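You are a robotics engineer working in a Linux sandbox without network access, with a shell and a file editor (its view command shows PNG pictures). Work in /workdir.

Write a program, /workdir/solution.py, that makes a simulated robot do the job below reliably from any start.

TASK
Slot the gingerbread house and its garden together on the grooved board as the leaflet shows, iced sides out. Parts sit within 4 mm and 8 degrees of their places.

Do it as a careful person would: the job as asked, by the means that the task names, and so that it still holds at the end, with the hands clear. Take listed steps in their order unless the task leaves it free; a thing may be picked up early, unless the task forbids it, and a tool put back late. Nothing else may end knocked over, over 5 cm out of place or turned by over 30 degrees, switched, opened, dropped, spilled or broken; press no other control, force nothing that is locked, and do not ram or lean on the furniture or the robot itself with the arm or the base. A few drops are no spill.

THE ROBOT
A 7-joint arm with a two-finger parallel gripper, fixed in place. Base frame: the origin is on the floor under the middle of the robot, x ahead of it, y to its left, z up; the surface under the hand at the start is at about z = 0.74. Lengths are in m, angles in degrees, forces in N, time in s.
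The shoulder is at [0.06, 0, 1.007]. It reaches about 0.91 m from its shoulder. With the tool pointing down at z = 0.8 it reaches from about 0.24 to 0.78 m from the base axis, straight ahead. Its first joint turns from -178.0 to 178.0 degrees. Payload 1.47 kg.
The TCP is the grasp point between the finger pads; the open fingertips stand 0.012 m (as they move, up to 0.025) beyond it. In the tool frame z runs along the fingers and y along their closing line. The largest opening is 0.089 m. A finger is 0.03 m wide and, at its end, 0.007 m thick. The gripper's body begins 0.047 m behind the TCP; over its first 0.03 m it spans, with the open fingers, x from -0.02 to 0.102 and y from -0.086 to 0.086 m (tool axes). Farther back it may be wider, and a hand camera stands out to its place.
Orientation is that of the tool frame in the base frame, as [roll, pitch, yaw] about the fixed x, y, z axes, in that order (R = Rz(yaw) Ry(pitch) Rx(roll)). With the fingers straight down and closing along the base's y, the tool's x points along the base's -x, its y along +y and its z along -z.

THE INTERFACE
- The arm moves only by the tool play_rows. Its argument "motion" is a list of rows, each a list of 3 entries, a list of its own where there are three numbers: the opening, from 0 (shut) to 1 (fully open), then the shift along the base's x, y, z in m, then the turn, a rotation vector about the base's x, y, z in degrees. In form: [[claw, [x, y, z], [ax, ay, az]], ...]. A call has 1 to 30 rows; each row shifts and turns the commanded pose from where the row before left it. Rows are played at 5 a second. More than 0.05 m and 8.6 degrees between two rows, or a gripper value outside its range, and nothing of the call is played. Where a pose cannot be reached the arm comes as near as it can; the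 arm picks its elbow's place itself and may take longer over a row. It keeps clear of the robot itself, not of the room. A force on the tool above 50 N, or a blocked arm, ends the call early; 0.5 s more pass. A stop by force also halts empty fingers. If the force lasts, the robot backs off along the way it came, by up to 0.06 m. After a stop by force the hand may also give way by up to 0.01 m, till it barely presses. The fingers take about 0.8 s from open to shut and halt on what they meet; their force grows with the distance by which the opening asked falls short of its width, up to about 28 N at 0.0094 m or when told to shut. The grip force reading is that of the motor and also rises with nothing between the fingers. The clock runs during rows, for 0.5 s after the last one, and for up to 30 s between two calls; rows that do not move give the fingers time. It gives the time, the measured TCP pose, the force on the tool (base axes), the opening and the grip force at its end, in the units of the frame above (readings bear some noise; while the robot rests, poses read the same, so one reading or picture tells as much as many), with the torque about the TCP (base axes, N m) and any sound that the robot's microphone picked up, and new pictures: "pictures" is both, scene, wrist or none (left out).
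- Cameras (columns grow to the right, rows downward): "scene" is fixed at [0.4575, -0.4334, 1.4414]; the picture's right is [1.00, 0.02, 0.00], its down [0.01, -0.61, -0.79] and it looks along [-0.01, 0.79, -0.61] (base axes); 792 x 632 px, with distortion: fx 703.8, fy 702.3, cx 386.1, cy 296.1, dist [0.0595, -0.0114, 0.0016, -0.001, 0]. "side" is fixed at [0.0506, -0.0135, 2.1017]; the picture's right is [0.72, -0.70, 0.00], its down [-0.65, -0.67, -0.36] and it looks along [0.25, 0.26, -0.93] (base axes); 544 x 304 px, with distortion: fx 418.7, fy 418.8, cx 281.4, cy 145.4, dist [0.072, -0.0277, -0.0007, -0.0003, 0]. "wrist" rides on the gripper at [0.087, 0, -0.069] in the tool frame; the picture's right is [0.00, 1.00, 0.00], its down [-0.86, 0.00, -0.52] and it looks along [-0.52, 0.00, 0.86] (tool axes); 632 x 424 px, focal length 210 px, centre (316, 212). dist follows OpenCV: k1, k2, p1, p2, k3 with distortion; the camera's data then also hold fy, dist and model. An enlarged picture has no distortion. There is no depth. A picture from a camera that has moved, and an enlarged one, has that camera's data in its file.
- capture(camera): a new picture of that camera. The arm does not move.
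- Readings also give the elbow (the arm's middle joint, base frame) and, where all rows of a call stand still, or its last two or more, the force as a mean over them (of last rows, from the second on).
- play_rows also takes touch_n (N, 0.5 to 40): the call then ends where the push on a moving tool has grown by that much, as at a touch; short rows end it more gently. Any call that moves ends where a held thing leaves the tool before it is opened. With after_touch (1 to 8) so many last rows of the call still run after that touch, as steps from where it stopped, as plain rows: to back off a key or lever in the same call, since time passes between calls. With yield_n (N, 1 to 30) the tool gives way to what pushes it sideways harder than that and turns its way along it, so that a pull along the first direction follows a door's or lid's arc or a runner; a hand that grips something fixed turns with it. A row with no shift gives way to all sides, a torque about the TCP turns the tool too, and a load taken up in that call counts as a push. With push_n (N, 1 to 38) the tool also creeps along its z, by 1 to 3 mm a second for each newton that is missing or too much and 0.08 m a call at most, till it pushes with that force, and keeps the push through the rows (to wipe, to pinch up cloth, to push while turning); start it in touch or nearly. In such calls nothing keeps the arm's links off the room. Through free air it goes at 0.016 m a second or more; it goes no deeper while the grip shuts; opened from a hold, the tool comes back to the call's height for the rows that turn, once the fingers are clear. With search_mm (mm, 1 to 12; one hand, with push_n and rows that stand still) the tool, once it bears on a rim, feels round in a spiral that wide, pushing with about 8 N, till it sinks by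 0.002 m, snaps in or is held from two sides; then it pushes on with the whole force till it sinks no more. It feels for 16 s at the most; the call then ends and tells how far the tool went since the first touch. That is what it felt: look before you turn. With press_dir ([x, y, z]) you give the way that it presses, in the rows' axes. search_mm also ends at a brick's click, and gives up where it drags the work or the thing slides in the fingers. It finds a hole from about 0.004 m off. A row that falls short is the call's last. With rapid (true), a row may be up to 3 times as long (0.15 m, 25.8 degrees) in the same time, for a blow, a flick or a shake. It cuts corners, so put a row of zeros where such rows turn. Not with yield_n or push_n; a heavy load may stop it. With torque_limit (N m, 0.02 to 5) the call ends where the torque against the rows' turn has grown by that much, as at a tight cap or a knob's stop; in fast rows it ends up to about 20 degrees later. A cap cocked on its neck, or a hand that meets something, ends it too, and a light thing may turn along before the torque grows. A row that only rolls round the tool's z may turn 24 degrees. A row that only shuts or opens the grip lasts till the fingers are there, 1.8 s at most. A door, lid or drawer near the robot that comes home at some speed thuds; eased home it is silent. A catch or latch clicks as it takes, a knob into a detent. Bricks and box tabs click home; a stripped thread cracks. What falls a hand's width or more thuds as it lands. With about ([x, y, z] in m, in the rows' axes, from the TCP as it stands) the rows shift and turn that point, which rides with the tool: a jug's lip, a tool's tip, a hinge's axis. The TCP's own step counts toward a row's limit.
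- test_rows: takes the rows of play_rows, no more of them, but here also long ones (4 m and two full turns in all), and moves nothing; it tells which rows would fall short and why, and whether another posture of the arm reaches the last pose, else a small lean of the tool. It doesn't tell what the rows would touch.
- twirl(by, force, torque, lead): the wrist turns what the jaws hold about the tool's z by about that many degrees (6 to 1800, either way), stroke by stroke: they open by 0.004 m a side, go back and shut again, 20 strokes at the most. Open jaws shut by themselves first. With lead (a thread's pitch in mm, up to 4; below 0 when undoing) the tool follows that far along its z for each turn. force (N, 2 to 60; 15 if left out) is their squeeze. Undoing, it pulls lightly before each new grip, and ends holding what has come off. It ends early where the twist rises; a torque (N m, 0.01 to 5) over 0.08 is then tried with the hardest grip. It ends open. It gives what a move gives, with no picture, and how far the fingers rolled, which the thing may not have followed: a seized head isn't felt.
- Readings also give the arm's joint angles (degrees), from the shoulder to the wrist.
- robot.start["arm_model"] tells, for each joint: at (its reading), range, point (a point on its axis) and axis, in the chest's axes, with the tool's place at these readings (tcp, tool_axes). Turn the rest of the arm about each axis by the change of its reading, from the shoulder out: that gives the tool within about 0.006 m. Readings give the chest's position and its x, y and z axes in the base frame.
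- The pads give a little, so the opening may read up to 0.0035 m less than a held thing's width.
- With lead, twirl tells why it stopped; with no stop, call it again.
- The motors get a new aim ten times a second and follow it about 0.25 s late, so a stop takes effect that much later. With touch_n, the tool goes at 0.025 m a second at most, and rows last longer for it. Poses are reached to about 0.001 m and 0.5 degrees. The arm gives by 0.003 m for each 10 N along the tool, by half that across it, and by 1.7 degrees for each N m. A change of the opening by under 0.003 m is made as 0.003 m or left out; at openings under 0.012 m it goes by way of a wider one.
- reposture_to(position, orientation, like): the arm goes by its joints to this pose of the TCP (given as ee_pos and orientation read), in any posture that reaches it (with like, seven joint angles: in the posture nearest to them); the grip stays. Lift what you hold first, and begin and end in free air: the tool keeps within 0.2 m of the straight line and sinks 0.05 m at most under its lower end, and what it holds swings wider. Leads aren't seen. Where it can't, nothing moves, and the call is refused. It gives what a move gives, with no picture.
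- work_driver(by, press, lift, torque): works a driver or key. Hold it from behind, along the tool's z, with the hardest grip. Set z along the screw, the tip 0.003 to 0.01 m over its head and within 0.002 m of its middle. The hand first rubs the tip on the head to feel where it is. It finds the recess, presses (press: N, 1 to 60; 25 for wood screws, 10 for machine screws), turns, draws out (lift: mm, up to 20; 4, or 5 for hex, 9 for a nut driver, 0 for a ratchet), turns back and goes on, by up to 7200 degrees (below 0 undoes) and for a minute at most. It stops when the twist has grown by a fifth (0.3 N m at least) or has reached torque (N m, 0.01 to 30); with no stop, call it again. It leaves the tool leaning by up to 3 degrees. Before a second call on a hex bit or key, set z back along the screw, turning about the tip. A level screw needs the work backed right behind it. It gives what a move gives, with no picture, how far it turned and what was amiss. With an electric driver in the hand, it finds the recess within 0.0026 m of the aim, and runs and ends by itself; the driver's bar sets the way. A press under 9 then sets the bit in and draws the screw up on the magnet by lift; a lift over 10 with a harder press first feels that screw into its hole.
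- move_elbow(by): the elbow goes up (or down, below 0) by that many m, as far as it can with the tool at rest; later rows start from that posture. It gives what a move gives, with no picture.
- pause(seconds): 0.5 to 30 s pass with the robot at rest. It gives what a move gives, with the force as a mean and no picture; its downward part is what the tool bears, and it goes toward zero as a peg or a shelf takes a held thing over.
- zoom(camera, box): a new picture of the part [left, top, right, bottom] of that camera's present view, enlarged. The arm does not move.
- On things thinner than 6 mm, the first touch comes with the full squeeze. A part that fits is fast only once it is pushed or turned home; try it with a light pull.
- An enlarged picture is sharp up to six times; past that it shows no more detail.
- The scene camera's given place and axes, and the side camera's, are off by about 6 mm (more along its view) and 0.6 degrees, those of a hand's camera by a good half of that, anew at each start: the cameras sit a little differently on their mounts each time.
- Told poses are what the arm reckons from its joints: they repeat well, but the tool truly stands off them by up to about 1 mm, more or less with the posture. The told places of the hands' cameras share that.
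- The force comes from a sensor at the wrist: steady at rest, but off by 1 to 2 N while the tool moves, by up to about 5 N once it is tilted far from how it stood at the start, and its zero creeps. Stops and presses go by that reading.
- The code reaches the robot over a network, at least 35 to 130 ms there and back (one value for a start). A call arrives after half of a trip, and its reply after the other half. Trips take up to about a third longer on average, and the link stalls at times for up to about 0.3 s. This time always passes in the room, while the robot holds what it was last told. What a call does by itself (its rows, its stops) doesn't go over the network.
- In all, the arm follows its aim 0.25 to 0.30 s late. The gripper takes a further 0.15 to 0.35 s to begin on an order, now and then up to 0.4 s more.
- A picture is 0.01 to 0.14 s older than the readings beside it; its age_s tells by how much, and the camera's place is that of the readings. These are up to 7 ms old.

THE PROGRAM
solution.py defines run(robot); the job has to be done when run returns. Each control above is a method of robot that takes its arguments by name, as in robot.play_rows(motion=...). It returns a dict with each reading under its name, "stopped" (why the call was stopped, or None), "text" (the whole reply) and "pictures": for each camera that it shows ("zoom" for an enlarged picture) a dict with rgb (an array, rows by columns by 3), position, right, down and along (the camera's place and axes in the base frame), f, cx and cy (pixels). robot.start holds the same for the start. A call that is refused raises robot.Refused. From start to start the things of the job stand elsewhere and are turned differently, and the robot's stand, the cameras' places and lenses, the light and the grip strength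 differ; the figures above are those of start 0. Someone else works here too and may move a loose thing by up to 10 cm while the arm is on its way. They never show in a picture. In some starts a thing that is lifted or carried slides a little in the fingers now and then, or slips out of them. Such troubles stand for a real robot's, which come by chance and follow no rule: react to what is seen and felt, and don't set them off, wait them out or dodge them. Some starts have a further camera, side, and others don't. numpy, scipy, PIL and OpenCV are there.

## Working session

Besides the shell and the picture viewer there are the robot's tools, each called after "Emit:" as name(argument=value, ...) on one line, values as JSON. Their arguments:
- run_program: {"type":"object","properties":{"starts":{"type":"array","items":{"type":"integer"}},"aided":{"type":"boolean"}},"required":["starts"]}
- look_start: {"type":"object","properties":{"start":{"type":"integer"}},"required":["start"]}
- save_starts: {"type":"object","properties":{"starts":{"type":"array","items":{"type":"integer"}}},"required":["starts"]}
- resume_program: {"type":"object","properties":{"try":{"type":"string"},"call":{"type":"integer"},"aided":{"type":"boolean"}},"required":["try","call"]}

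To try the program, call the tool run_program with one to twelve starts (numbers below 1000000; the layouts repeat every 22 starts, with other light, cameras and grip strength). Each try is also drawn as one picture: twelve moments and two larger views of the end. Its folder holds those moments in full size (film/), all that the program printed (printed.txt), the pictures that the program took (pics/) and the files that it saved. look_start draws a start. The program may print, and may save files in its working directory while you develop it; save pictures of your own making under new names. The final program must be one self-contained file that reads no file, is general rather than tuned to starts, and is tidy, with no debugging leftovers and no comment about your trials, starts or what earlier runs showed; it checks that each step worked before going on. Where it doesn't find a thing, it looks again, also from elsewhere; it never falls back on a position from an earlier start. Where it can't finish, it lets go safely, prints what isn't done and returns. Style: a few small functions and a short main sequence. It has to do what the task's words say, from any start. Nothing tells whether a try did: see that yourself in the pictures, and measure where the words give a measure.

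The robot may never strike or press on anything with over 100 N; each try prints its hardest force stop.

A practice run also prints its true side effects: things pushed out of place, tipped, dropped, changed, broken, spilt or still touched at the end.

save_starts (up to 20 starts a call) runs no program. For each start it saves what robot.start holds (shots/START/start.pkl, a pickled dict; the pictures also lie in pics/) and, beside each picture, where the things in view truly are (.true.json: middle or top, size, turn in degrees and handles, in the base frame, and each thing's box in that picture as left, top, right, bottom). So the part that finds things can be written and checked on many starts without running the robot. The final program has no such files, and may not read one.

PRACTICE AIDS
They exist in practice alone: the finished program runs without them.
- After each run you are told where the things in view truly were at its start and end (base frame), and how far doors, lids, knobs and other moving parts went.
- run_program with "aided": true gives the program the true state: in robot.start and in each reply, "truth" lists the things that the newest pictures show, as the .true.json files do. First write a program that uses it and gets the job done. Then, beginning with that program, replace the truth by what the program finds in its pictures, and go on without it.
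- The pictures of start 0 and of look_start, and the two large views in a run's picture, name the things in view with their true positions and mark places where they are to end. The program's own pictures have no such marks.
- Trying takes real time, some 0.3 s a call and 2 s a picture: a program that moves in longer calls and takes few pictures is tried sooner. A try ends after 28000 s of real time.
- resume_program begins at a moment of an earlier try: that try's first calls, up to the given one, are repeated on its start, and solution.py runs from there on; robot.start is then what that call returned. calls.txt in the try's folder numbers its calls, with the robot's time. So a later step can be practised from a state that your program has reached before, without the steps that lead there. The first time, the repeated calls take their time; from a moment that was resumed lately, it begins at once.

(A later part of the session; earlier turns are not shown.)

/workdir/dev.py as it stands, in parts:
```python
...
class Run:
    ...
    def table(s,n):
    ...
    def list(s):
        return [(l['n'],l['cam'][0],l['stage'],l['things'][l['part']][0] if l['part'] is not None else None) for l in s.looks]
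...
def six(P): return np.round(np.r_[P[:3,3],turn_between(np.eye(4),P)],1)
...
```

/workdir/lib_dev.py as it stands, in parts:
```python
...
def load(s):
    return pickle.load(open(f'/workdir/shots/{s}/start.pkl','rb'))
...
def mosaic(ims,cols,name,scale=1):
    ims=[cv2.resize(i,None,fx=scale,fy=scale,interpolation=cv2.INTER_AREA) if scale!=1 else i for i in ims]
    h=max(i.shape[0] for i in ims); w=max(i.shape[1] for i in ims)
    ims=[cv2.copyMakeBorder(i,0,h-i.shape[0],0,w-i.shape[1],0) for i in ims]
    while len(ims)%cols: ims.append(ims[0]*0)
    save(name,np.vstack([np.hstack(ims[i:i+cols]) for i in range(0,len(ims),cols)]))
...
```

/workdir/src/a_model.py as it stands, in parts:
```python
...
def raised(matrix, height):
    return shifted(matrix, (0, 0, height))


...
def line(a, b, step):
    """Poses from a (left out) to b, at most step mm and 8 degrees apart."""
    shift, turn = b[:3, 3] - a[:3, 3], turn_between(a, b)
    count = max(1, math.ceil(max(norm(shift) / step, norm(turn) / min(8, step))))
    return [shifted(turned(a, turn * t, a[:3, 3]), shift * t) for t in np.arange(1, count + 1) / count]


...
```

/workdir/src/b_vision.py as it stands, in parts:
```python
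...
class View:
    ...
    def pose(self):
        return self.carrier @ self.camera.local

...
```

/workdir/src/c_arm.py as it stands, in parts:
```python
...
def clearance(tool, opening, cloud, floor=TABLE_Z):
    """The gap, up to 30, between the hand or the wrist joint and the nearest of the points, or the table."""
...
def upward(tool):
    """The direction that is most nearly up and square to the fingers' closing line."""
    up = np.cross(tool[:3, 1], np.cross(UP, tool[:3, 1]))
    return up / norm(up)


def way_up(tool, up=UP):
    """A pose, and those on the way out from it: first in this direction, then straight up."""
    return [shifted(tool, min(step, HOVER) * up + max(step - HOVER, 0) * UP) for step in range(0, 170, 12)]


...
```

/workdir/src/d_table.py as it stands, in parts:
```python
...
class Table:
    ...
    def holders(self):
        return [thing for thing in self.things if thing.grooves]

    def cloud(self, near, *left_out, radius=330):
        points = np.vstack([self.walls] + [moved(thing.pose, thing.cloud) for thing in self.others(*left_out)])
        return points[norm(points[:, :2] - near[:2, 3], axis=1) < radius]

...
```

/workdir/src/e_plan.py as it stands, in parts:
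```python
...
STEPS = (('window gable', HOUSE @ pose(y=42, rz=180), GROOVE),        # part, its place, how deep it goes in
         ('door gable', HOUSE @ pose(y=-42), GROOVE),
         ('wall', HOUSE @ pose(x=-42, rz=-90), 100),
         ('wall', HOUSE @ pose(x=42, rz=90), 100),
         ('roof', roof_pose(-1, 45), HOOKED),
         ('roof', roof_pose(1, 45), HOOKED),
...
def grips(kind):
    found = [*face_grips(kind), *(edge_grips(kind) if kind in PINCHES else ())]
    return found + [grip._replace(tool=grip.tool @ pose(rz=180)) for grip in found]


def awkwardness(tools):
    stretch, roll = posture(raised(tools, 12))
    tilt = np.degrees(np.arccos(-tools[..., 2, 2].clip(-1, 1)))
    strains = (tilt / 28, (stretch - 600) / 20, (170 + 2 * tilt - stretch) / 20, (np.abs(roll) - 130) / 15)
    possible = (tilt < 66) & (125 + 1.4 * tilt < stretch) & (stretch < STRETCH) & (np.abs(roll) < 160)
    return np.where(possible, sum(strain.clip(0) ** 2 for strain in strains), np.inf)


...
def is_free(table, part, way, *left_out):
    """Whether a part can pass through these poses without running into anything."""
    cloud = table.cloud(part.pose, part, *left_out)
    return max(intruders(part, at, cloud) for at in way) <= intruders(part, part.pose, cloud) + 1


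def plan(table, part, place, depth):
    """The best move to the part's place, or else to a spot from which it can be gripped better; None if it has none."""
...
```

```bash
cd /workdir && cat src/f_job.py; cat mk.sh hook.py hook_more.py ed.py
```

```text
# ---------------------------------------------------------------- taking and placing

SLIDE = 26                              # how far a part may have slid down between the fingers


def approach(table, part, place, depth):
    """Brings the open hand over a part. Gives the grip, the tool's pose for it and the spot that it suits, or None."""
    arm = table.arm
    for _ in range(4):
        arm.untwist()
        move = plan(table, part, place, depth)
        if move is None:
            return None
        grip, start, spot = move
        seen_at, arm.opening = part.pose, min(grip.opening, OPEN)
        table.go_to(shifted(start, HOVER * upward(start)))
        if table.track(part) and max(apart(seen_at, part.pose)) < 6:
            return grip, part.pose @ inv(seen_at) @ start, spot
    raise Mishap('it could not be measured')


def take(arm, part, grip, start):
    """Grips the part and lifts it out of its groove."""
    up = upward(start)
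    if reach_for(arm, grip, start, up):
        arm.set_jaws(max(0, grip.width - (4 if part.kind == 'chimney' else 9)))    # no harder, since gingerbread dents
        if arm.gripping and arm.width < grip.width + 2:
            slack = inv(arm.hand.pose) @ start
            part.parent, part.local = arm.hand, shifted(inv(grip.tool), slack[:3, 3] * (1, 0, 1))
            part.missed, arm.load = [], True
            return arm.move(shifted(arm.aim, 14 * up), step=4)
        arm.set_jaws(grip.opening)
    part.missed.append(grip)
    arm.glide(shifted(start, HOVER * up))
    raise Mishap('it could not be gripped')


def reach_for(arm, grip, start, up):
    """Brings the open fingers round a part. Tells whether nothing was in their way."""
    if not grip.edgewise:
        return arm.glide(start, step=5, touch_n=4)
    growth = start[:3, 2] * (tip_at(grip.width) - tip_at(arm.width))            # the fingers lengthen as they shut
    arm.glide(shifted(start, 11 * up + growth), step=5)
    arm.glide(shifted(start, -2.5 * up + growth), step=0.7, touch_n=3, settle=0)
    short = (arm.hand.pose - start)[:3, 3] @ up - growth @ up
    arm.move(shifted(arm.hand.pose, 0.8 * up - growth))
    return short < 3


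def carry(table, part, grip, spot):
    """Brings the held part over a spot, no higher than the things on the way ask for, and measures it there."""
    arm = table.arm
    for _ in range(4):
        seen_at = pose_of(spot)
        above = raised(seen_at @ inv(part.local), spot.depth + 30)
        pivot = moved(part.local, part.middle * grip.edgewise)
        cloud = table.cloud(above, part, radius=900)
        things = cKDTree(cloud)
        for height in np.arange(max(arm.aim[2, 3], above[2, 3]), 1100, 15):
            way = crossing(arm.aim, above, height, pivot)
            points = np.vstack([moved(tool @ part.local, part.cloud[::4]) for tool in way])
            if (points[:, 2].min() > TABLE_Z + 30 and things.query(points, distance_upper_bound=22)[0].min() > 22
                    and all(clearance(tool, arm.width, cloud) > 20 for tool in way)):
                break
        arm.travel(above, height, pivot)
        if grip.edgewise:                       # a part may swing between pads that hold only its edges
            tool = arm.hand.pose
            met = fit([arm.look()], table.things, {arm.hand: (2, 0, 2, 0, 5, 0)}, (14, 7, 3))[part]
            held, arm.hand.local = part.pose, tool
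            if met > 0.5:
                part.hand_over(arm.hand, held)
        if spot.parent is None or table.track(spot.parent) and max(apart(seen_at, pose_of(spot))) < 6:
            return
    raise Mishap('its place could not be measured')


def seat(arm, part, grip, spot):
    """Lowers the part by touch, trying again a little aside where it catches. Tells whether it went in."""
    home = pose_of(spot)
    goal, pivot = home @ inv(part.local), part.local[:3, 3]
    short = lambda: arm.hand.pose[2, 3] - goal[2, 3]
    asides = [(0, 0), (-2.5, 0), (2.5, 0), (0, 1.5), (0, -1.5), (0, 0)]
    slide, force = SLIDE, 4
    if grip.edgewise:                           # such a hold is less exact, and bears less
        asides[1:1], slide, force = [(0, y) for y in (3, -3, 6, -6)], 6, 2.5
    arm.glide(raised(goal, spot.depth + 25), pivot, step=4, settle=0)
    highest = 0
    for aside in asides:
        target = shifted(goal, home[:3, :2] @ aside * (1, 1, 0))
        arm.move(raised(target, arm.aim[2, 3] - goal[2, 3]), settle=0, touch_n=force)
        arm.glide(raised(target, -3), pivot, step=force / 2, touch_n=force, settle=0)
        if 1.5 < short() < slide and spot.depth >= GROOVE and not grip.edgewise:
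            arm.press([arm.aim] * 12, 6, yield_n=1.5)                           # the chamfers guide it in
        highest = max(highest, short())
        if short() < slide and (short() < max(2.5, highest - 4) or spot.depth != GROOVE):
            break
        arm.move(raised(arm.hand.pose, 2.5), step=3)
    return short() < slide


def lay_roof(arm, roof, home):
    """Lets a roof that stands in the hooks lean on the inner finger, and draws that finger to the ridge."""
    arm.set_jaws(22)
    arm.move(raised(arm.aim, max(0, TIP - 22 - moved(roof.local, roof.cloud)[:, 2].min())), step=4)
    tips = moved(arm.aim, [(x, y, TIP) for x in (-16, 16) for y in (-11, 11)])
    tips = moved(inv(home @ pose(y=THICK / 2, rx=45)), tips)
    inner = tips[tips[:, 1] > tips[:, 1].mean()]
    tip = inner[inner[:, 2].argmin()]
    arm.move(shifted(arm.aim, (home @ pose(rx=45))[:3, 1:3] @ (np.array([55, 60]) - tip[1:])), step=3)


def in_place(table, part, place):
    home = table.board.pose @ place
    return part in table.things and part.parent is not table.arm.hand and any(
        norm(moved(home, part.middle) - moved(part.pose, part.middle)) < 3.5 and apart(home @ turn, part.pose)[1] < 6
        for turn in alike(part))


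def drag(table, part):
    """Slides a part that lies where it cannot be gripped out into the open, under the fingertips."""
    arm = table.arm
    if moved(part.pose, part.middle)[2] > TABLE_Z + 50 or abs(part.pose[2, 1]) < 0.5 and part.kind != 'chimney':
        part.missed = []
        raise Mishap('there was no way to take it')
    start, end = plan_drag(table, part)
    arm.opening = 10
    table.go_to(raised(start, 30))
    if not arm.glide(raised(start, -18), step=2, touch_n=3, settle=0):
        way = line(arm.aim, shifted(arm.aim, (moved(end, part.middle) - moved(part.pose, part.middle)) * (1.1, 1.1, 0)), 3)
        arm.press(way, 4)
        part.hand_over(None, end)
    arm.glide(raised(arm.aim, 55))
    part.missed = []


def shift_part(table, part, place, depth):
    """Moves the part to its place, or a step nearer to that, and looks whether it stays there."""
    arm = table.arm
    move = approach(table, part, place, depth)
    if move is None:
        drag(table, part)
        return recover(table, part, place)
    grip, start, spot = move
    origin = Spot(part.parent, part.local, max(GROOVE, depth * (part.parent is table.board)))
    take(arm, part, grip, start)
    for spot in spot, origin:                   # a part that does not go in is put back
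        carry(table, part, grip, spot)
        if seat(arm, part, grip, spot):
            break
    rest, arm.load = left_at(part, spot), False
    part.hand_over(arm.hand, pose_of(spot))
    if part.kind == 'roof' and spot.depth == HOOKED:
        rest = table.board.pose @ place
        lay_roof(arm, part, rest)
    else:
        arm.set_jaws(min(grip.opening, grip.width + 12))
    part.hand_over(spot.parent, rest)
    arm.glide(raised(arm.aim, 55), step=5)
    if not table.confirm(part):
        recover(table, part, place)


def recover(table, part, place):
    """Finds a part that has gone astray, and the parts that it has knocked on its way."""
    path = [moved(part.pose, part.middle)]
    views = table.locate(part, table.board.pose @ place)
    path.append(moved(part.pose, part.middle))
    near = [other for other in table.parts(part) if norm((path - other.pose[:3, 3])[:, :2], axis=1).min() < 200]
    table.review(near, views)


def let_go(table):
    """Sets down by touch whatever is still held, and lifts the open hand clear."""
    arm = table.arm
    if arm.load:
        arm.load = False
        arm.glide(raised(arm.aim, TABLE_Z - arm.aim[2, 3]), step=5, touch_n=4)
    for thing in table.family(arm.hand)[1:]:
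        arm.set_jaws(arm.width + 14)
        thing.hand_over(None, thing.pose)
    arm.glide(raised(arm.aim, 60))
    arm.opening = 30


def build(table, jobs):
    """Works on the first part that is not at its place, until a last look shows them all there."""
    tries = collections.Counter()
    while True:
        todo = [job for job in jobs if not in_place(table, *job[:2])]
        if not todo:
            table.review([part for part, _, _ in jobs], table.look_round(table.board.pose[:3, 3], None, 160))
            if all(in_place(table, *job[:2]) for job in jobs):
                return
            continue
        part, place, depth = todo[0]
        tries[part] += 1
        if tries[part] > 14:
            raise Trouble(f'the {part.name} would not stay at its place')
        try:
            shift_part(table, part, place, depth)
        except Mishap as mishap:
            print(f'Looking for the {part.name}: {mishap}.')
            let_go(table)
            recover(table, part, place)
        if in_place(table, part, place):
            part.hand_over(table.board, table.board.pose @ place)


def allot(table):
    """Gives each step its part, the nearer of two that are alike first."""
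    spare = sorted(table.things, key=lambda thing: to_polar(thing.pose)[1])
    return [(spare.pop([thing.name for thing in spare].index(name)), place, depth) for name, place, depth in STEPS]


def run(robot):
    table, jobs = Table(Arm(robot)), []
    try:
        table.survey()
        jobs = allot(table)
        build(table, jobs)
    except (Trouble, Mishap, robot.Refused) as trouble:
        left = [part.name for part, place, _ in jobs if not in_place(table, part, place)] if jobs else ['all parts']
        print(f'Stopped: {trouble}. Not in place: {", ".join(left)}.')
        let_go(table)
cat src/*.py hook.py hook_more.py > solution.py; echo "_DROPS=${1:-dict()}" >> solution.py


# ==== dev hook
import pickle as _pickle
_LOG=open('dev.log','w'); _LOOKS=[]; _T={}; _CALLS=[]
def say(*a):
    print(*a,file=_LOG,flush=True)
def _r(v,n=1): return '['+' '.join('%.*f'%(n,x) for x in np.ravel(v))+']'
def _six(P): return _r(np.r_[P[:3,3],turn_between(np.eye(4),P)])
class _Proxy:
    def __init__(s,r): s.r=r; s.start=r.start; s.Refused=r.Refused; s.n=0; s.truth=r.start.get('truth') or []
    def __getattr__(s,name):
        f=getattr(s.r,name)
        def g(**k):
            rep=f(**k); s.n+=1; s.last=rep
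            _CALLS.append((s.n,name,k,{a:b for a,b in rep.items() if a not in('pictures','truth')}))
            if rep.get('truth') and rep.get('pictures'): s.truth=rep['truth']
            if name=='play_rows':
                t=rep['text']
                odd=[l for l in t.splitlines() if any(w in l for w in ('sound','fell short','left','heard'))]
                if odd or (rep['stopped'] and 'as much as was asked' not in rep['stopped']): say('   !',s.n,str(rep['stopped'])[:90],[o[:60] for o in odd if 'stopped' not in o],'t',rep['time_s'])
            for cam,p in (rep.get('pictures') or {}).items():
                t=_T.get('table')
                if t:
                    al=t.things+[t.arm.hand]
                    _LOOKS.append(dict(n=s.n,cam=k.get('camera'),key=cam,meta={a:b for a,b in p.items() if a!='rgb'},hand=t.arm.hand.pose,width=t.arm.width,stage=_T.get('stage'),part=t.things.index(_T['part']) if _T.get('part') in t.things else None,
                        cams={a:b.local for a,b in t.arm.cameras.items()},things=[(x.name,al.index(x.parent) if x.parent in al else None,x.local) for x in t.things],slack=[x.slack for x in t.things],room=(t.corners,t.walls),truth=rep.get('truth')))
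            return rep
        return g
def _mid(part):
    c=np.vstack([s.reshape(-1,3) for g in part.solids.values() for s in g]); return (c.min(0)+c.max(0))/2
def _true(part,P=None):
    P=part.pose if P is None else P
    m=moved(P,_mid(part)); c=[t for t in _T['robot'].truth if t['name'].endswith(part.name)]
    if not c: return 'no truth'
    t=min(c,key=lambda t:norm(np.array(t['centre'])*1e3-m))
    y=math.degrees(math.atan2(P[1,0],P[0,0]))
    return 'true-est %s yaw %.0f tilt %s'%(_r(P[:3,:3].T@(np.array(t['centre'])*1e3-m)),(t['yaw']-y+180)%360-180,t['tilt'])
def _wrap(name,before=None,after=None,owner=None):
    f=getattr(owner,name) if owner else globals()[name]
    def g(*a,**k):
        if before: before(*a,**k)
        r=f(*a,**k)
        if after: after(r,*a,**k)
        return r
    setattr(owner,name,g) if owner else globals().__setitem__(name,g)
def _stage(n):
    def b(*a,**k): _T['stage']=n
    return b
def _n(): return _T['robot'].n
def _tilt(T): return round(math.degrees(math.acos(-T[2,2].clip(-1,1))))
_wrap('survey',lambda t:_T.__setitem__('table',t),lambda r,t:say('survey n=%d board'%_n(),_six(t.board.pose)),Table)
_wrap('recognise',None,lambda r,t,root,*a: say('  recognise',root.name,r,_r(root.pose[:3,3])) if not r or _T.get('stage') else None,Table)
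def _build_b(t,part,place,depth):
    _T['stage']='take'
    if _T.get('part') is not part: _T['part']=part; _T['k']=[s[1] is place for s in STEPS].index(True); say('== %s n=%d'%(part.name,_n()))
def _placed_a(r,t,part,place,*a): say('  in place',in_place(t,part,place),_six(inv(t.board.pose@place@pose(*part.middle))@part.pose@pose(*part.middle)))
_wrap('shift_part',_build_b,_placed_a)
_wrap('plan_drag',None,lambda r,t,part: say('  drag tilt',_tilt(r[0]),_r((r[1]-part.pose)[:3,3],0)))
_wrap('review',lambda t,parts,v:(say('  review n=%d'%_n(),len(parts)),_T.__setitem__('stage','review')),None,Table)
_wrap('plan',None,lambda r,t,part,*a: say('  no plan') if r is None else say('  plan %s%d > %s %d depth %d'%('E' if r[0].edgewise else 'F',_tilt(r[1]),r[2].parent and r[2].parent.name,_tilt(pose_of(r[2])@r[0].tool),r[2].depth)))
_wrap('take',_stage('take'),lambda r,arm,part,grip,*a: say('  held n=%d w %.1f/%.1f'%(_n(),arm.width,grip.width)))
_wrap('reach_for',None,lambda r,arm,grip,start,up: say('  reach n=%d'%_n(),r,_r((inv(start)@arm.hand.pose)[:3,3])) if grip.edgewise or not r else None)
def _measure_a(r,t,thing,*a): say('  measure n=%d'%_n(),thing.name,'%.2f'%r,_true(thing) if not thing.grooves else _true(_T['part']))
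_wrap('measure',None,_measure_a,Table)
_wrap('locate',lambda *a:_T.__setitem__('stage','locate'),None,Table)
_wrap('identify',None,lambda r,t,part,k,pl,g: say('  identify n=%d'%_n(),part.name,r,'%.2f'%_T['share'],_r(pl,0),_r(part.pose[:3,3],0),'normal',_r(part.pose[:3,1],2),_true(part)),Table)
_wrap('iced_behind',None,lambda r,*a: say('  iced %.3f'%r))
_wrap('reposture',lambda a:say('  REPOSTURE',_r(a.joints,0)),lambda r,a:say('  >',_r(a.joints,0)),Arm)
_wrap('explain',None,lambda r,*a:_T.__setitem__('share',r[0]),Table)
_wrap('carry',_stage('carry'))
def _seat_b(arm,part,grip,spot): _T['stage']='seat'; _T['home']=pose_of(spot)
_wrap('seat',_seat_b,lambda *a:_T.__setitem__('stage','placed'))
def _glide_a(r,arm,*a,**k):
    if k.get('touch_n') and _T.get('stage')=='seat':
        say('  touch' if not r else '  no touch','n=%d'%_n(),_six(inv(_T['home'])@_T['part'].pose))
_wrap('glide',None,_glide_a,Arm)
_wrap('press',None,lambda r,arm,*a,**k: say('  pressed',_six(inv(_T['home'])@_T['part'].pose)) if _T['stage']=='seat' else None,Arm)
_travel=Arm.travel
def _travel_drop(arm,goal,height,pivot=(0,0,TIP)):
    if _T.get('stage')=='carry' and _DROPS.get(_T['k']):
        f=_DROPS.pop(_T['k']); way=arm.route(arm.aim,goal,height,pivot)
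        way=[p for a,b in zip([arm.aim]+way,way) for p in line(a,b,45)]; i=max(1,int(f*len(way)))
        arm.through(way[:i],settle=0); w=arm.opening; arm.load=None; arm.opening=arm.width+10
        arm.through(way[i:i+4],settle=0); arm.set_jaws(w); say('  LET FALL at',_r(arm.hand.pose[:3,3],0))
        raise Mishap('let fall')
    return _travel(arm,goal,height,pivot)
Arm.travel=_travel_drop
_run=run
def run(robot):
    _T['robot']=p=_Proxy(robot)
    global _DROPS
    if isinstance(_DROPS,tuple):
        g=np.random.default_rng(int(abs(sum(robot.start['ee_pos']))*1e5+_DROPS[0]*1000)); _DROPS={k:round(g.uniform(.15,.9),2) for k in range(*_DROPS[1:]) if g.random()<_DROPS[0]}; say('drops',_DROPS)
    try: _run(p)
    finally:
        _pickle.dump(dict(looks=_LOOKS,calls=_CALLS,start={k:v for k,v in robot.start.items() if k!='pictures'}),open('looks.pkl','wb'))
def sub(f,a,b):
    s=open(f).read(); assert s.count(a)==1,(f,a,s.count(a)); open(f,'w').write(s.replace(a,b))
def between(f,a,b,new):
    s=open(f).read(); i=s.index(a); j=s.index(b,i) if b else len(s); open(f,'w').write(s[:i]+new+s[j:])
A,B,C,D,E,F=['src/'+x for x in ('a_model.py','b_vision.py','c_arm.py','d_table.py','e_plan.py','f_job.py')]
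```

```bash
cd /workdir && cat dev.py lg.py show.py ov.py t_survey.py; ls; ls runs | tail -20
```

```text
import sys,time,pickle,glob
exec(''.join(open(f).read() for f in sorted(glob.glob('/workdir/src/*.py'))))
from lib_dev import mosaic,save
def tp(t): return pose(t['centre'][0]*1e3,t['centre'][1]*1e3,0,rz=t['yaw'])
def yaw(P): return math.degrees(math.atan2(P[1,0],P[0,0]))
def err(P,Q,sym=360):
    y=(yaw(P)-yaw(Q)+sym/2)%sym-sym/2
    return '%5.1f %5.1f'%(norm(P[:2,3]-Q[:2,3]),y)
class Fake:
    def __init__(s,start): s.start=start
def survey_data(s):
    d=pickle.load(open(f'/workdir/runs/008_start{s}/log.pkl','rb'))
    arm=Arm(Fake(d['start'])); V={}
    V['start']=[arm.view(c,d['start']['pictures'][c]) for c in arm.cameras]
    tr={}
    for e in d['log']:
        arm.hand.local=e['tool']; arm.width=e['width']
        V.setdefault(e['tag'],[]).append(arm.view(e['cam'],e['pic']))
        for t in e['truth'] or []: tr[(t['name'],tuple(t['centre']))]=t
    return arm,V,list(tr.values())
def overlay(view,things,scale=1):
    im=cv2.resize(view.rgb.astype(np.uint8),None,fx=scale,fy=scale,interpolation=cv2.INTER_CUBIC)
    im[cv2.resize(view.covered(),None,fx=scale,fy=scale,interpolation=cv2.INTER_NEAREST)>0,2]=160
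    for thing,colour,points,pixels,normals in outlines(view,things):
        for p in pixels: cv2.circle(im,tuple(np.round(((p+0.5)*scale-0.5)*16).astype(int)),12,(255,255,0) if colour=='brown' else (255,0,255),-1,cv2.LINE_AA,4)
    return im
class Run:
        s.path=path if path.startswith('/') else '/workdir/runs/'+path
        d=pickle.load(open(s.path+'/looks.pkl','rb')); s.looks=d['looks']; s.calls=d['calls']; s.start=d['start']
        import lib_dev
        s.start['pictures']={c:lib_dev.pic(f'{s.path}/pics/000_{c}.png') for c in ('wrist','scene')}
    def index(s,n): return [i for i,l in enumerate(s.looks) if l['n']==n][0]
    def table(s,n):
        L=s.looks[s.index(n)]; arm=Arm(Fake(s.start)); t=Table(arm)
        arm.hand.local=arm.aim=L['hand']; arm.width=L['width']
        for k,v in L['cams'].items(): arm.cameras[k].local=v
        racks=list(RACKS)
        for name,par,local in L['things']:
            x=t.board if name=='board' else make_rack(*racks.pop(0))[0] if name=='rack' else make_leaflet() if name=='leaflet' else make_part(name,local)
            x.local=local; t.things.append(x)
        al=t.things+[arm.hand]
        for x,(name,par,local) in zip(t.things,L['things']): x.parent=None if par is None else al[par]
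        for x,k in zip(t.things,L.get('slack',[])): x.slack=k
        if 'room' in L: t.corners,t.walls=L['room']
        return t,(t.things[L['part']] if L['part'] is not None else None)
    def view(s,t,n):
        L=s.looks[s.index(n)]; p=dict(L['meta']); f=sorted(glob.glob(f'{s.path}/pics/*.png'),key=lambda f:int(f.split('/')[-1].split('_')[0]))[-len(s.looks):][s.index(n)]
        p['rgb']=cv2.imread(f)[:,:,::-1].copy(); t.arm.hand.local=L['hand']; t.arm.width=L['width']
        return t.arm.view(L['cam'],p)
    def list(s):
        return [(l['n'],l['cam'][0],l['stage'],l['things'][l['part']][0] if l['part'] is not None else None) for l in s.looks]
def mid(part):
    c=np.vstack([s.reshape(-1,3) for g in part.solids.values() for s in g]); return (c.min(0)+c.max(0))/2
def true_err(part,truth):
    P=part.pose; m=moved(P,mid(part)); c=[t for t in truth or [] if t['name'].endswith(part.name)]
    if not c: return np.full(3,np.nan)
    t=min(c,key=lambda t:norm(np.array(t['centre'])*1e3-m))
    return P[:3,:3].T@(np.array(t['centre'])*1e3-m)
def six(P): return np.round(np.r_[P[:3,3],turn_between(np.eye(4),P)],1)
np.set_printoptions(suppress=True,linewidth=200)
def misses(view,things,part,scale=1):
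    im=cv2.resize(view.rgb.astype(np.uint8),None,fx=scale,fy=scale,interpolation=cv2.INTER_CUBIC); a=b=0
    tol=max(1.5,view.focal[0]/norm((part.pose-view.pose)[:3,3]))
    for thing,colour,points,pixels,normals in outlines(view,things):
        if thing is part:
            sh,seen=find_edges(view,colour,pixels,normals,3)
            for p,s,k in zip(pixels,sh,seen): cv2.circle(im,tuple(np.round(((p+0.5)*scale-0.5)*16).astype(int)),20,(0,255,0) if k and abs(s)<tol else (255,255,0) if k else (255,0,255),-1,cv2.LINE_AA,4); a+=k and abs(s)<tol; b+=1
    cv2.putText(im,'%d/%d'%(a,b),(5,25),0,0.8,(255,255,255),2)
    return im
"""short digest of a run's dev.log: only the parts where something was unusual"""
import sys,re,glob
for d in sorted(sum([glob.glob('/workdir/runs/%s*'%a) for a in sys.argv[1:]],[])):
    blocks=open(d+'/dev.log').read().split('== ')[1:]; print(d.split('/')[-1],len(blocks),'parts'); offs=[]
    for b in blocks:
        L=[l for l in b.splitlines() if not ('REPOSTURE' in l or l.startswith('  > ') or 'left the tool' in l and 'row 3' in l and b.startswith('chimney'))]; b='\n'.join(L)
        low=[float(m) for m in re.findall(r'measure n=\d+ [a-z ]+ (0\.\d+)',b)]
        plain=b.count('plan ')==1 and b.count('touch')==1 and 'place True' in b and 'identify' not in b and '!' not in b and min(low,default=0)>0.48 and low[-1]>0.72
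        if plain: offs.append('%.0f(%.2f)'%(max(map(abs,map(float,re.search(r'place True \[(\S+) (\S+) (\S+)',b).groups()))),low[-1]))
        else:
            b=b.replace('true-est ','').replace('measure ','m ').replace(' n=',' #').replace('\n  ',' | ').replace('.0 ',' ').replace('identify','\n  id').replace('| plan','\n  plan')
            b=re.sub(r'(m #\d+) [a-z ]+? (0\.\d+)',r'\1 \2',b)
            b=re.sub(r'(\| (touch #\d+|pressed) \[[^]]*\] ){5,}',lambda m:'| touch x%d last %s'%(m[0].count('touch'),m[1][2:]),b)
            b=re.sub(r'\| (m #\d+ 0\.[6-9]\d) \[-?[01](\.\d)? -?[01](\.\d)? -?[01](\.\d)?\] yaw -?(0|1|179|180) tilt \d+ ','',b)
            b=re.sub(r'stopped in row \d+: the held thing left the tool[^[]*','LEFT ',b); b=re.sub(r' t \d+\.?\d* ',' ',b); b=re.sub(r'(place True) \[.*?\]',r'\1',b)
            print('==',b[:3000])
    print('   plain offsets',*offs)
from dev import *
def show(r,a,b):
    for n,name,k,rep in r.calls:
        if a<=n<=b:
            m=k.get('motion')
            print(n,name,len(m) if m else '',m[0][0] if m else '',{x:y for x,y in k.items() if x!='motion'},np.round(np.array(rep.get('ee_pos',[0]))*1e3,1),rep.get('orientation'),'w',rep.get('width'),'gf',rep.get('grasp_force'),'F',rep.get('wrist_force'),str(rep.get('stopped'))[:50],rep.get('joint angles'))
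if __name__=='__main__':
    r=Run(sys.argv[1]); show(r,int(sys.argv[2]),int(sys.argv[3]))
from dev import *
r=Run(sys.argv[1]); ns=list(map(int,sys.argv[2:])); ims=[]
for n in ns:
    t,part=r.table(n); ims.append(overlay(r.view(t,n),t.things))
mosaic(ims,2,'v')
from dev import *
def surveyed(s):
    arm,V,tr=survey_data(s)
    q=V['survey']+V['scene']+V['cal']
    arm.travel=lambda *a:None; arm.look=lambda c='wrist':q.pop(0); arm.untwist=lambda:None; arm.can_go=lambda *a:True
    t=Table(arm); t.survey(); return t,tr
if __name__=='__main__':
  ims=[]
  for s in map(int,sys.argv[1:]):
    t0=time.time(); t,tr=surveyed(s)
    g=lambda n:[tp(t) for t in tr if n in t['name']]
    n={x.name:x for x in t.things}
    print(s,*[k[:4]+err(n[k].pose@pose(y=96.5*(k=='leaflet')),g(k)[0],180 if k=='chimney' else 360) for k in ('board','window gable','door gable','leaflet','chimney')],np.round(norm(np.diff(t.corners[:3],axis=0),axis=1)),round(math.degrees(math.atan2(*(t.corners[1]-t.corners[0])))%90,1),len(t.walls),'%.1fs'%(time.time()-t0),flush=True)
    pickle.dump(([(x.name,x.local) for x in t.things],t.corners,t.walls),open(f'/tmp/table{s}.pkl','wb'))
    im=np.zeros((300,260,3),np.uint8); P=lambda p:(int((p[0]+300)/6),int((1100-p[1])/6))
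    for x in t.things:
        for p in moved(x.pose,x.cloud[::5]): cv2.circle(im,P(p),0,(220,200,160))
    for p in t.walls: cv2.circle(im,P(p),1,(255,0,0))
    cv2.circle(im,P((60,0)),8,(255,255,255)); ims.append(im)
  mosaic(ims,6,'v')
arm0.py
cal3_told.pkl
cal3_tool.pkl
dev.log
dev.py
ed.py
exp.py
fit_board.py
fit_parts.py
fitdev.py
hook.py
hook_more.py
lg.py
lib_dev.py
main.py
mk.sh
ov.py
phys.py
pics
rect_parts.py
runs
shots
show.py
solution.py
src
src_v1
start0
t_cal.py
t_chain.py
t_f.py
t_first.py
t_id.py
t_loc.py
t_plan.py
t_rev.py
t_search.py
t_survey.py
t_v.py
t_v2.py
t_wb.py
x_seat.py
031_start8
032_start0
032_start2
032_start4
032_start5
032_start6
032_start8
033_start22
033_start24
033_start25
033_start29
033_start30
033_start32
036_start29
037_start30
037_start46
037_start49
037_start51
037_start52
037_start54
```

```bash
cd /workdir && ls runs/037_start30 runs/037_start30/film | head -40; cat runs/037_start30/printed.txt | head; grep -n '!' runs/037_start30/dev.log | cut -c1-220 | tail -12; python3 - <<'E'
from dev import *
r=Run('037_start30'); t,p=r.table(r.looks[-1]['n']); print(t.corners.round())
for s in range(11):
    _,c,w=pickle.load(open(f'/tmp/table{s}.pkl','rb')); print(s,c.round().tolist())
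E
```

```text
runs/037_start30:
calls.txt
dev.log
film
film.png
looks.pkl
pics
printed.txt
solution.py

runs/037_start30/film:
00_0s.png
01_21s.png
02_66s.png
03_95s.png
04_123s.png
05_170s.png
06_230s.png
07_309s.png
08_386s.png
09_483s.png
10_636s.png
11_788s.png
Looking for the door gable: let fall.
Looking for the wall: let fall.
Looking for the roof: let fall.
Looking for the roof: its place could not be measured.
Stopped: the roof was not found again. Not in place: roof, roof, chimney, short tree, tall tree, fence, fence, dog.
31:   ! 100 None ['heard: thud'] t 229.8
98:   ! 309 None ['heard: thud, thud'] t 735.4
99:   ! 313 stopped in row 6: the force on the tool passed its limit at 58 N (the readings are from af [] t 743.1
100:   ! 315 stopped in row 4: the force on the tool passed its limit at 73 N (the readings are from af [] t 744.4
101:   ! 317 stopped in row 5: the force on the tool passed its limit at 68 N (the readings are from af [] t 745.9
102:   ! 319 stopped in row 4: the force on the tool passed its limit at 70 N (the readings are from af [] t 747.8
103:   ! 327 stopped in row 26: the force on the tool passed its limit at 52 N (the readings are from a [] t 766.5
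[[ 260. -819.]
 [ 950. -819.]
 [ 950.  391.]
 [ 260.  391.]]
0 [[-159.0, 606.0], [696.0, -249.0], [1181.0, 236.0], [326.0, 1091.0]]
1 [[-91.0, 603.0], [764.0, -252.0], [1249.0, 233.0], [394.0, 1088.0]]
2 [[-127.0, 566.0], [728.0, -289.0], [1218.0, 201.0], [363.0, 1056.0]]
3 [[261.0, -664.0], [951.0, -664.0], [951.0, 536.0], [261.0, 536.0]]
4 [[-123.0, 709.0], [727.0, -141.0], [1212.0, 344.0], [362.0, 1194.0]]
5 [[-91.0, 531.0], [764.0, -324.0], [1254.0, 166.0], [399.0, 1021.0]]
6 [[-125.0, 638.0], [730.0, -217.0], [1215.0, 268.0], [360.0, 1123.0]]
7 [[317.0, -470.0], [997.0, -470.0], [997.0, 740.0], [317.0, 740.0]]
8 [[259.0, 390.0], [259.0, -820.0], [949.0, -820.0], [949.0, 390.0]]
9 [[261.0, -669.0], [951.0, -669.0], [951.0, 541.0], [261.0, 541.0]]
10 [[-128.0, 638.0], [732.0, -222.0], [1227.0, 273.0], [367.0, 1133.0]]
```

```bash
cd /workdir && python3 - <<'E'
from dev import *
import lib_dev
ims=[cv2.imread(f'runs/037_start30/pics/000_scene.png')[:,:,::-1]]
for s in (0,3,8):
    f=glob.glob(f'runs/008_start{s}/pics/000_s*.png')
    ims+= [cv2.resize(cv2.imread(x)[:,:,::-1],(792,632)) for x in sorted(f)[-1:]]
mosaic([cv2.resize(i,(594,474)) for i in ims],2,'v')
E
```

```text
(no output)
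```

View /workdir/pics/v.png

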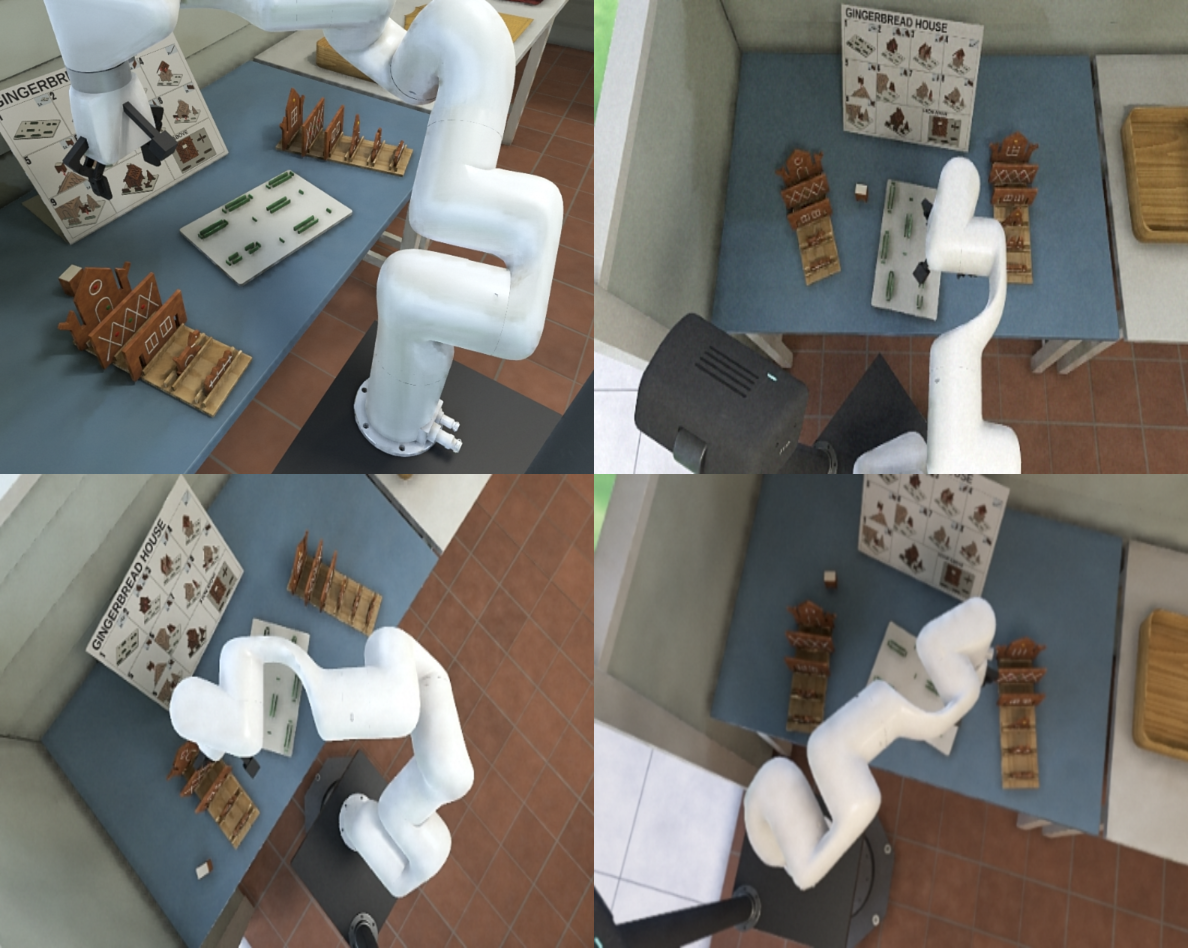

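```bash
cd /workdir && python3 show.py 037_start30 309 328 | cut -c1-230
```

```text
309 play_rows 3 1.0 {} [211.6 293.9 757. ] [179.8, -27.9, 62.6] w 0.0888 gf 0.1 F [0.2, 0.6, -0.3] None [-26.7, 17.7, 74.2, 157.4, -139.4, 12.3, 118.2]
310 play_rows 8 1.0 {} [211.8 293.1 816.7] [-179.9, -28.0, 62.5] w 0.0888 gf 0.0 F [0.2, 0.6, -0.3] None [-105.1, 10.4, 149.7, 160.4, -118.1, -4.1, 100.2]
311 play_rows 14 0.34 {} [ 85.9 329.1 975.4] [180.0, -5.8, 85.5] w 0.03 gf 0.1 F [0.1, -0.3, 0.1] None [-61.6, 37.6, 151.8, 146.2, -19.8, 63.4, 17.3]
312 capture   {'camera': 'wrist'} [0.] None w None gf None F None None None
313 play_rows 9 0.34 {} [131.6 321.  974.5] [174.1, -5.4, 82.7] w 0.03 gf 0.0 F [-2.0, 1.2, -0.8] stopped in row 6: the force on the tool passed its [-65.7, 37.7, 151.7, 146.0, -25.8, 65.7, 18.4]
314 capture   {'camera': 'wrist'} [0.] None w None gf None F None None None
315 play_rows 12 0.34 {} [137.1 318.9 974.4] [170.3, -4.9, 85.7] w 0.03 gf 0.0 F [-0.5, -0.2, 0.2] stopped in row 4: the force on the tool passed its [-66.0, 37.2, 153.2, 146.1, -28.5, 66.7, 17.4]
316 capture   {'camera': 'wrist'} [0.] None w None gf None F None None None
317 play_rows 10 0.34 {} [140.6 317.7 974.3] [169.3, -5.2, 85.5] w 0.03 gf 0.1 F [0.4, 0.0, -0.3] stopped in row 5: the force on the tool passed its [-65.4, 37.9, 152.8, 146.5, -30.2, 67.0, 18.6]
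318 capture   {'camera': 'wrist'} [0.] None w None gf None F None None None
319 play_rows 18 0.34 {} [163.9 308.2 975.1] [165.0, -6.9, 85.4] w 0.03 gf 0.0 F [2.5, -0.7, -1.1] stopped in row 4: the force on the tool passed its [-68.5, 40.6, 153.8, 149.0, -35.4, 67.0, 19.5]
320 capture   {'camera': 'wrist'} [0.] None w None gf None F None None None
321 play_rows 27 0.34 {} [ 538.3 -272.9  975.3] [-178.6, 10.7, -32.2] w 0.03 gf 0.1 F [-0.2, -0.2, 0.3] None [-76.7, 47.5, 74.7, 78.5, -39.3, 95.7, 26.9]
322 capture   {'camera': 'wrist'} [0.] None w None gf None F None None None
323 play_rows 15 0.34 {} [ 214.3 -317.8  975.1] [-177.9, -9.3, -67.0] w 0.03 gf 0.2 F [-0.2, -0.4, -0.2] None [-168.3, 67.3, 125.1, 141.4, -54.6, 83.8, 48.1]
324 capture   {'camera': 'wrist'} [0.] None w None gf None F None None None
325 play_rows 11 0.34 {} [ 349.8 -164.8  975.4] [-178.0, -5.0, -32.2] w 0.03 gf 0.0 F [-0.1, -0.3, -0.1] None [-138.7, 62.0, 127.1, 141.7, -46.8, 82.8, 43.9]
326 capture   {'camera': 'wrist'} [0.] None w None gf None F None None None
327 play_rows 28 0.34 {} [128.7 319.3 976.6] [-173.6, -9.5, 71.9] w 0.03 gf 0.0 F [0.2, -0.2, 0.4] stopped in row 26: the force on the tool passed it [-64.7, 46.0, 145.0, 149.9, -23.9, 60.9, 24.6]
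328 zoom   {'camera': 'wrist', 'box': [283, 111, 497, 254]} [0.] None w None gf None F None None None
```

```bash
cd /workdir && python3 lg.py 037_start46 | cut -c1-330 | head -14; python3 - <<'E'
from dev import *
r=Run('037_start46'); print([x for x in r.list() if 60<x[0]<135])
E
```

```text
037_start46 3 parts
== door gable #37 
  plan F0 > board 0 depth 12 | held #43 w 6.0/7 |  ! 45 None ['heard: thud'] | LET FALL at [430 352 1019] | iced -0.155 | 
  id #64 door gable True 0.94 [413 348 766] [397 410 747] normal [-0.00 0.26 0.97] [-0.5 -0.2 0.1] yaw 0 tilt 77 | review #64 5 | m #72 0.13 [0 63.3 -55.2] yaw 0 tilt 90 | iced 0.234 | 
  id #88 window gable True 0.98 [449 235 761] [401 282 761] normal [0.00 -0.00 -1.00] [-0.3 -0.5 -0.2] yaw 0 tilt 90
== window gable #88 | no plan | drag tilt 0 [-10 17 0] | iced -0.244 | 
  id #108 window gable True 0.94 [440 252 764] [393 301 763] normal [-0.03 -0.03 -1.00] [-0.5 0 -0.2] yaw 0 tilt 90 | review #108 1 | in place False [-6.1 44.5 -54.2 -89.9 -0.5 -3.7] | no plan | drag tilt 0 [-13 15 0] | iced 0.234 | 
  id #136 window gable True 0.94 [435 259 764] [389 308 762] normal [-0.03 -0.04 -1.00] [-0.7 -0.1 0.4] yaw 0 tilt 90 | review #136 2 | in place False [-7.4 36.8 -54.3 -89.6 -0.1 -4.3] | no plan | drag tilt 0 [-17 10 0] | iced -0.244 | 
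  id #156 window gable True 0.95 [435 259 764] [389 308 763] normal [-0.03 -0.03 -1.00] [-0.6 0.1 0.1] yaw -0 tilt 90 | review #156 3 | in place False [-7.4 37.1 -54.1 -89.8 0 -4.1] | no plan | drag tilt 0 [-19 7 0] | iced -0.223 | 
  id #176 window gable True 0.94 [432 258 764] [384 305 763] normal [-0.03 -0.04 -1.00] [-1 -0 -0.2] yaw 0 tilt 90 | review #176 2 | in place False [-4.9 35.3 -54.2 -89.7 -2.1 -2.1] | no plan | drag tilt 0 [-10 17 0] | iced -0.236 | 
  id #204 window gable True 0.94 [433 258 764] [384 306 763] normal [-0.03 -0.03 -1.00] [-0.6 0.2 -0.1] yaw 0 tilt 90 | review #204 3 | in place False [-5.4 35.2 -54 -89.9 -2 -2.0] | no plan | drag tilt 0 [-13 15 0] | iced -0.227 | 
  id #224 window gable True 0.93 [433 258 764] [384 306 763] normal [-0.03 -0.04 -1.00] [-0.8 0.3 -0.1] yaw 0 tilt 90 | review #224 3 | in place False [-5.1 35.1 -53.9 -89.6 -2.1 -2.2] | no plan | drag tilt 0 [-10 17 0] | iced -0.228 | 
  id #244 window gable True 0.93 [433 258 764] [384 306 763] normal [-0.03 -0.04 -1.00] [-0.7 0.2 -0.1] yaw 0 tilt 90 | review #244 3 | in place False [-5.2 35.2 -54 -89.7 -2 -2.0] | no plan | drag tilt 0 [-7 19 0] | iced 0.228 | 
  id #264 window gable True 0.94 [434 259 764] [385 306 763] normal [-0.03 -0.03 -1.00] [-1.1 0 -0.1] yaw 0 tilt 90 | review #264 3 | in place False [-6.3 35.2 -54.1 -89.9 -2.1 -2.0] | no plan | drag tilt 0 [-7 19 0] | iced -0.232 | 
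[(62, 'w', 'locate', 'door gable'), (64, 'w', 'locate', 'door gable'), (66, 'w', 'review', 'door gable'), (68, 'w', 'review', 'door gable'), (70, 'w', 'review', 'door gable'), (72, 'w', 'review', 'door gable'), (74, 'w', 'locate', 'door gable'), (76, 'w', 'locate', 'door gable'), (78, 'w', 'locate', 'door gable'), (80, 'w', 'locate', 'door gable'), (82, 'w', 'locate', 'door gable'), (84, 'w', 'locate', 'door gable'), (86, 'w', 'locate', 'door gable'), (88, 'w', 'locate', 'door gable'), (94, 'w', 'locate', 'window gable'), (96, 'w', 'locate', 'window gable'), (98, 'w', 'locate', 'window gable'), (100, 'w', 'locate', 'window gable'), (102, 'w', 'locate', 'window gable'), (104, 'w', 'locate', 'window gable'), (106, 'w', 'locate', 'window gable'), (108, 'w', 'locate', 'window gable'), (110, 'w', 'review', 'window gable'), (112, 'w', 'review', 'window gable'), (114, 'w', 'review', 'window gable'), (116, 'w', 'review', 'window gable'), (122, 'w', 'locate', 'window gable'), (124, 'w', 'locate', 'window gable'), (126, 'w', 'locate', 'window gable'), (128, 'w', 'locate', 'window gable'), (130, 'w', 'locate', 'window gable'), (132, 'w', 'locate', 'window gable'), (134, 'w', 'locate', 'window gable')]
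```

```bash
cd /workdir && python3 ov.py 037_start46 82 86 2>&1 | tail -1; python3 - <<'E'
from dev import *
r=Run('037_start46'); t,p=r.table(110); t.arm.can_go=lambda *a:True
g={x.name:x for x in t.things}
for n in ('window gable','door gable'):
    x=g[n]; x.missed=[]; print(n,six(x.pose),x.parent, is_free(t,x,line(x.pose,raised(x.pose,150),4),*t.holders()))
    place=[s for s in STEPS if s[0]==n][0]
    m=plan(t,x,place[1],place[2]); print(m and (m[0].edgewise,m[2].parent and m[2].parent.name,m[2].depth))
x=g['window gable']; cloud=t.cloud(x.pose,x)
for gr in grips('gable'):
    if gr.edgewise:
        T=x.pose@gr.tool
        if T[2,2]<-0.4 and awkwardness(T[None])[0]<np.inf: print(round(math.degrees(math.acos(-T[2,2]))),'%.1f'%min(clearance(w,gr.opening,cloud) for w in way_up(raised(T,5),upward(T))),end='; ')
E
```

```text
window gable [ 393.2  301.4  762.9  -43.4  101.4 -103.6] None False
None
door gable [396.7 410.4 747.1  74.5  12.1   9.6] None True
(True, 'board', 12)
60 -16.5; 55 -6.0; 50 4.8; 45 12.3; 40 12.6; 35 13.2; 30 14.1; 25 14.0; 20 13.5; 15 14.6; 10 14.9; 6 14.4; 3 13.6; 6 14.2; 10 14.6; 15 14.9; 20 15.2; 25 15.3; 30 15.1; 35 15.0; 40 14.5; 45 14.1; 50 12.0; 55 6.9; 60 0.0; 60 11.7; 55 11.9; 50 12.1; 45 12.3; 40 12.6; 35 13.2; 30 14.1; 25 14.0; 20 13.5; 15 14.6; 10 14.9; 6 14.4; 3 13.6; 6 14.2; 10 14.6; 15 14.9; 20 15.2; 25 15.3; 30 13.8; 35 3.3; 40 0.0; 45 0.0; 50 0.0; 55 -6.5; 60 -17.0; 
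```

View /workdir/pics/v.png

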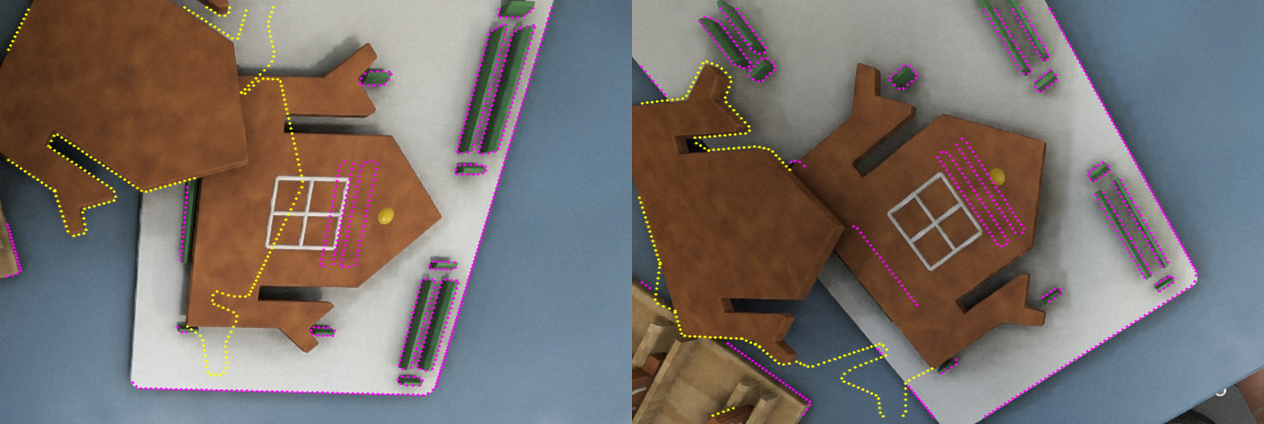

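```bash
cd /workdir && python3 lg.py 037_start49 | cut -c1-420 | head -14; python3 - <<'E'
from dev import *
r=Run('037_start49'); print([(x[0],x[2][:3]) for x in r.list() if 40<x[0]])
E
```

```text
037_start49 2 parts
== window gable #21 
  plan F41 > board 40 depth 12 | held #27 w 5.9/7 |  ! 29 None ['heard: thud'] | LET FALL at [612 189 990] | iced -0.155 | 
  id #48 window gable True 0.95 [597 234 757] [661 253 746] normal [0.18 0.00 0.98] [0.3 -1.9 0.5] yaw -0 tilt 82 | review #48 3 
  plan E40 > board 40 depth 12 | reach #54 True [-0.9 0.3 0.2] | held #56 w 71.6/75.6 | touch #62 [-1.1 -0 1.5 -0.2 0.3 -0.1] | in place True
== door gable #72 
  plan F0 > board 0 depth 12 | held #78 w 5.6/7 | LET FALL at [429 307 1020] | iced -0.001 | 
  id #99 door gable True 0.92 [375 264 814] [392 258 751] normal [0.92 -0.30 0.26] [-226.4 188.3 -84.6] yaw -132 tilt 126 | review #99 1 | m #107 0.16 [-0.4 -17.2 -1.3] yaw -0 tilt 15 | 
  id #131 window gable False 0.25 [660 429 794] [391 258 750] normal [0.95 -0.31 0.00] [-0.4 -17.2 -1.3] yaw -0 tilt 15 | 
  id #139 window gable False 0.40 [625 192 961] [391 258 750] normal [0.95 -0.31 0.00] [-0.4 -17.2 -1.3] yaw -0 tilt 15 | 
  id #147 window gable False 0.32 [665 414 821] [391 258 750] normal [0.95 -0.31 0.00] [-0.4 -17.2 -1.3] yaw -0 tilt 15 | m #155 0.35 [-0.4 -17.2 -1.3] yaw -0 tilt 15 | m #163 0.36 [-0.8 -13.9 -0.9] yaw 1 tilt 15
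   plain offsets
[(42, 'loc'), (44, 'loc'), (46, 'loc'), (48, 'loc'), (51, 'tak'), (58, 'car'), (59, 'car'), (66, 'pla'), (68, 'pla'), (70, 'pla'), (72, 'pla'), (75, 'tak'), (85, 'loc'), (87, 'loc'), (89, 'loc'), (91, 'loc'), (93, 'loc'), (95, 'loc'), (97, 'loc'), (99, 'loc'), (101, 'rev'), (103, 'rev'), (105, 'rev'), (107, 'rev'), (109, 'loc'), (111, 'loc'), (113, 'loc'), (115, 'loc'), (117, 'loc'), (119, 'loc'), (121, 'loc'), (123, 'loc'), (125, 'loc'), (127, 'loc'), (129, 'loc'), (131, 'loc'), (133, 'loc'), (135, 'loc'), (137, 'loc'), (139, 'loc'), (141, 'loc'), (143, 'loc'), (145, 'loc'), (147, 'loc'), (149, 'loc'), (151, 'loc'), (153, 'loc'), (155, 'loc'), (157, 'loc'), (159, 'loc'), (161, 'loc'), (163, 'loc')]
```

```bash
cd /workdir && sed -i "s/im=cv2.resize(view.rgb.astype(np.uint8)/im=cv2.resize(view.rgb.clip(0,255).astype(np.uint8)/" dev.py && python3 ov.py 037_start49 117 121 125 127 129 131 2>&1 | tail -1
```

```text
(no output)
```

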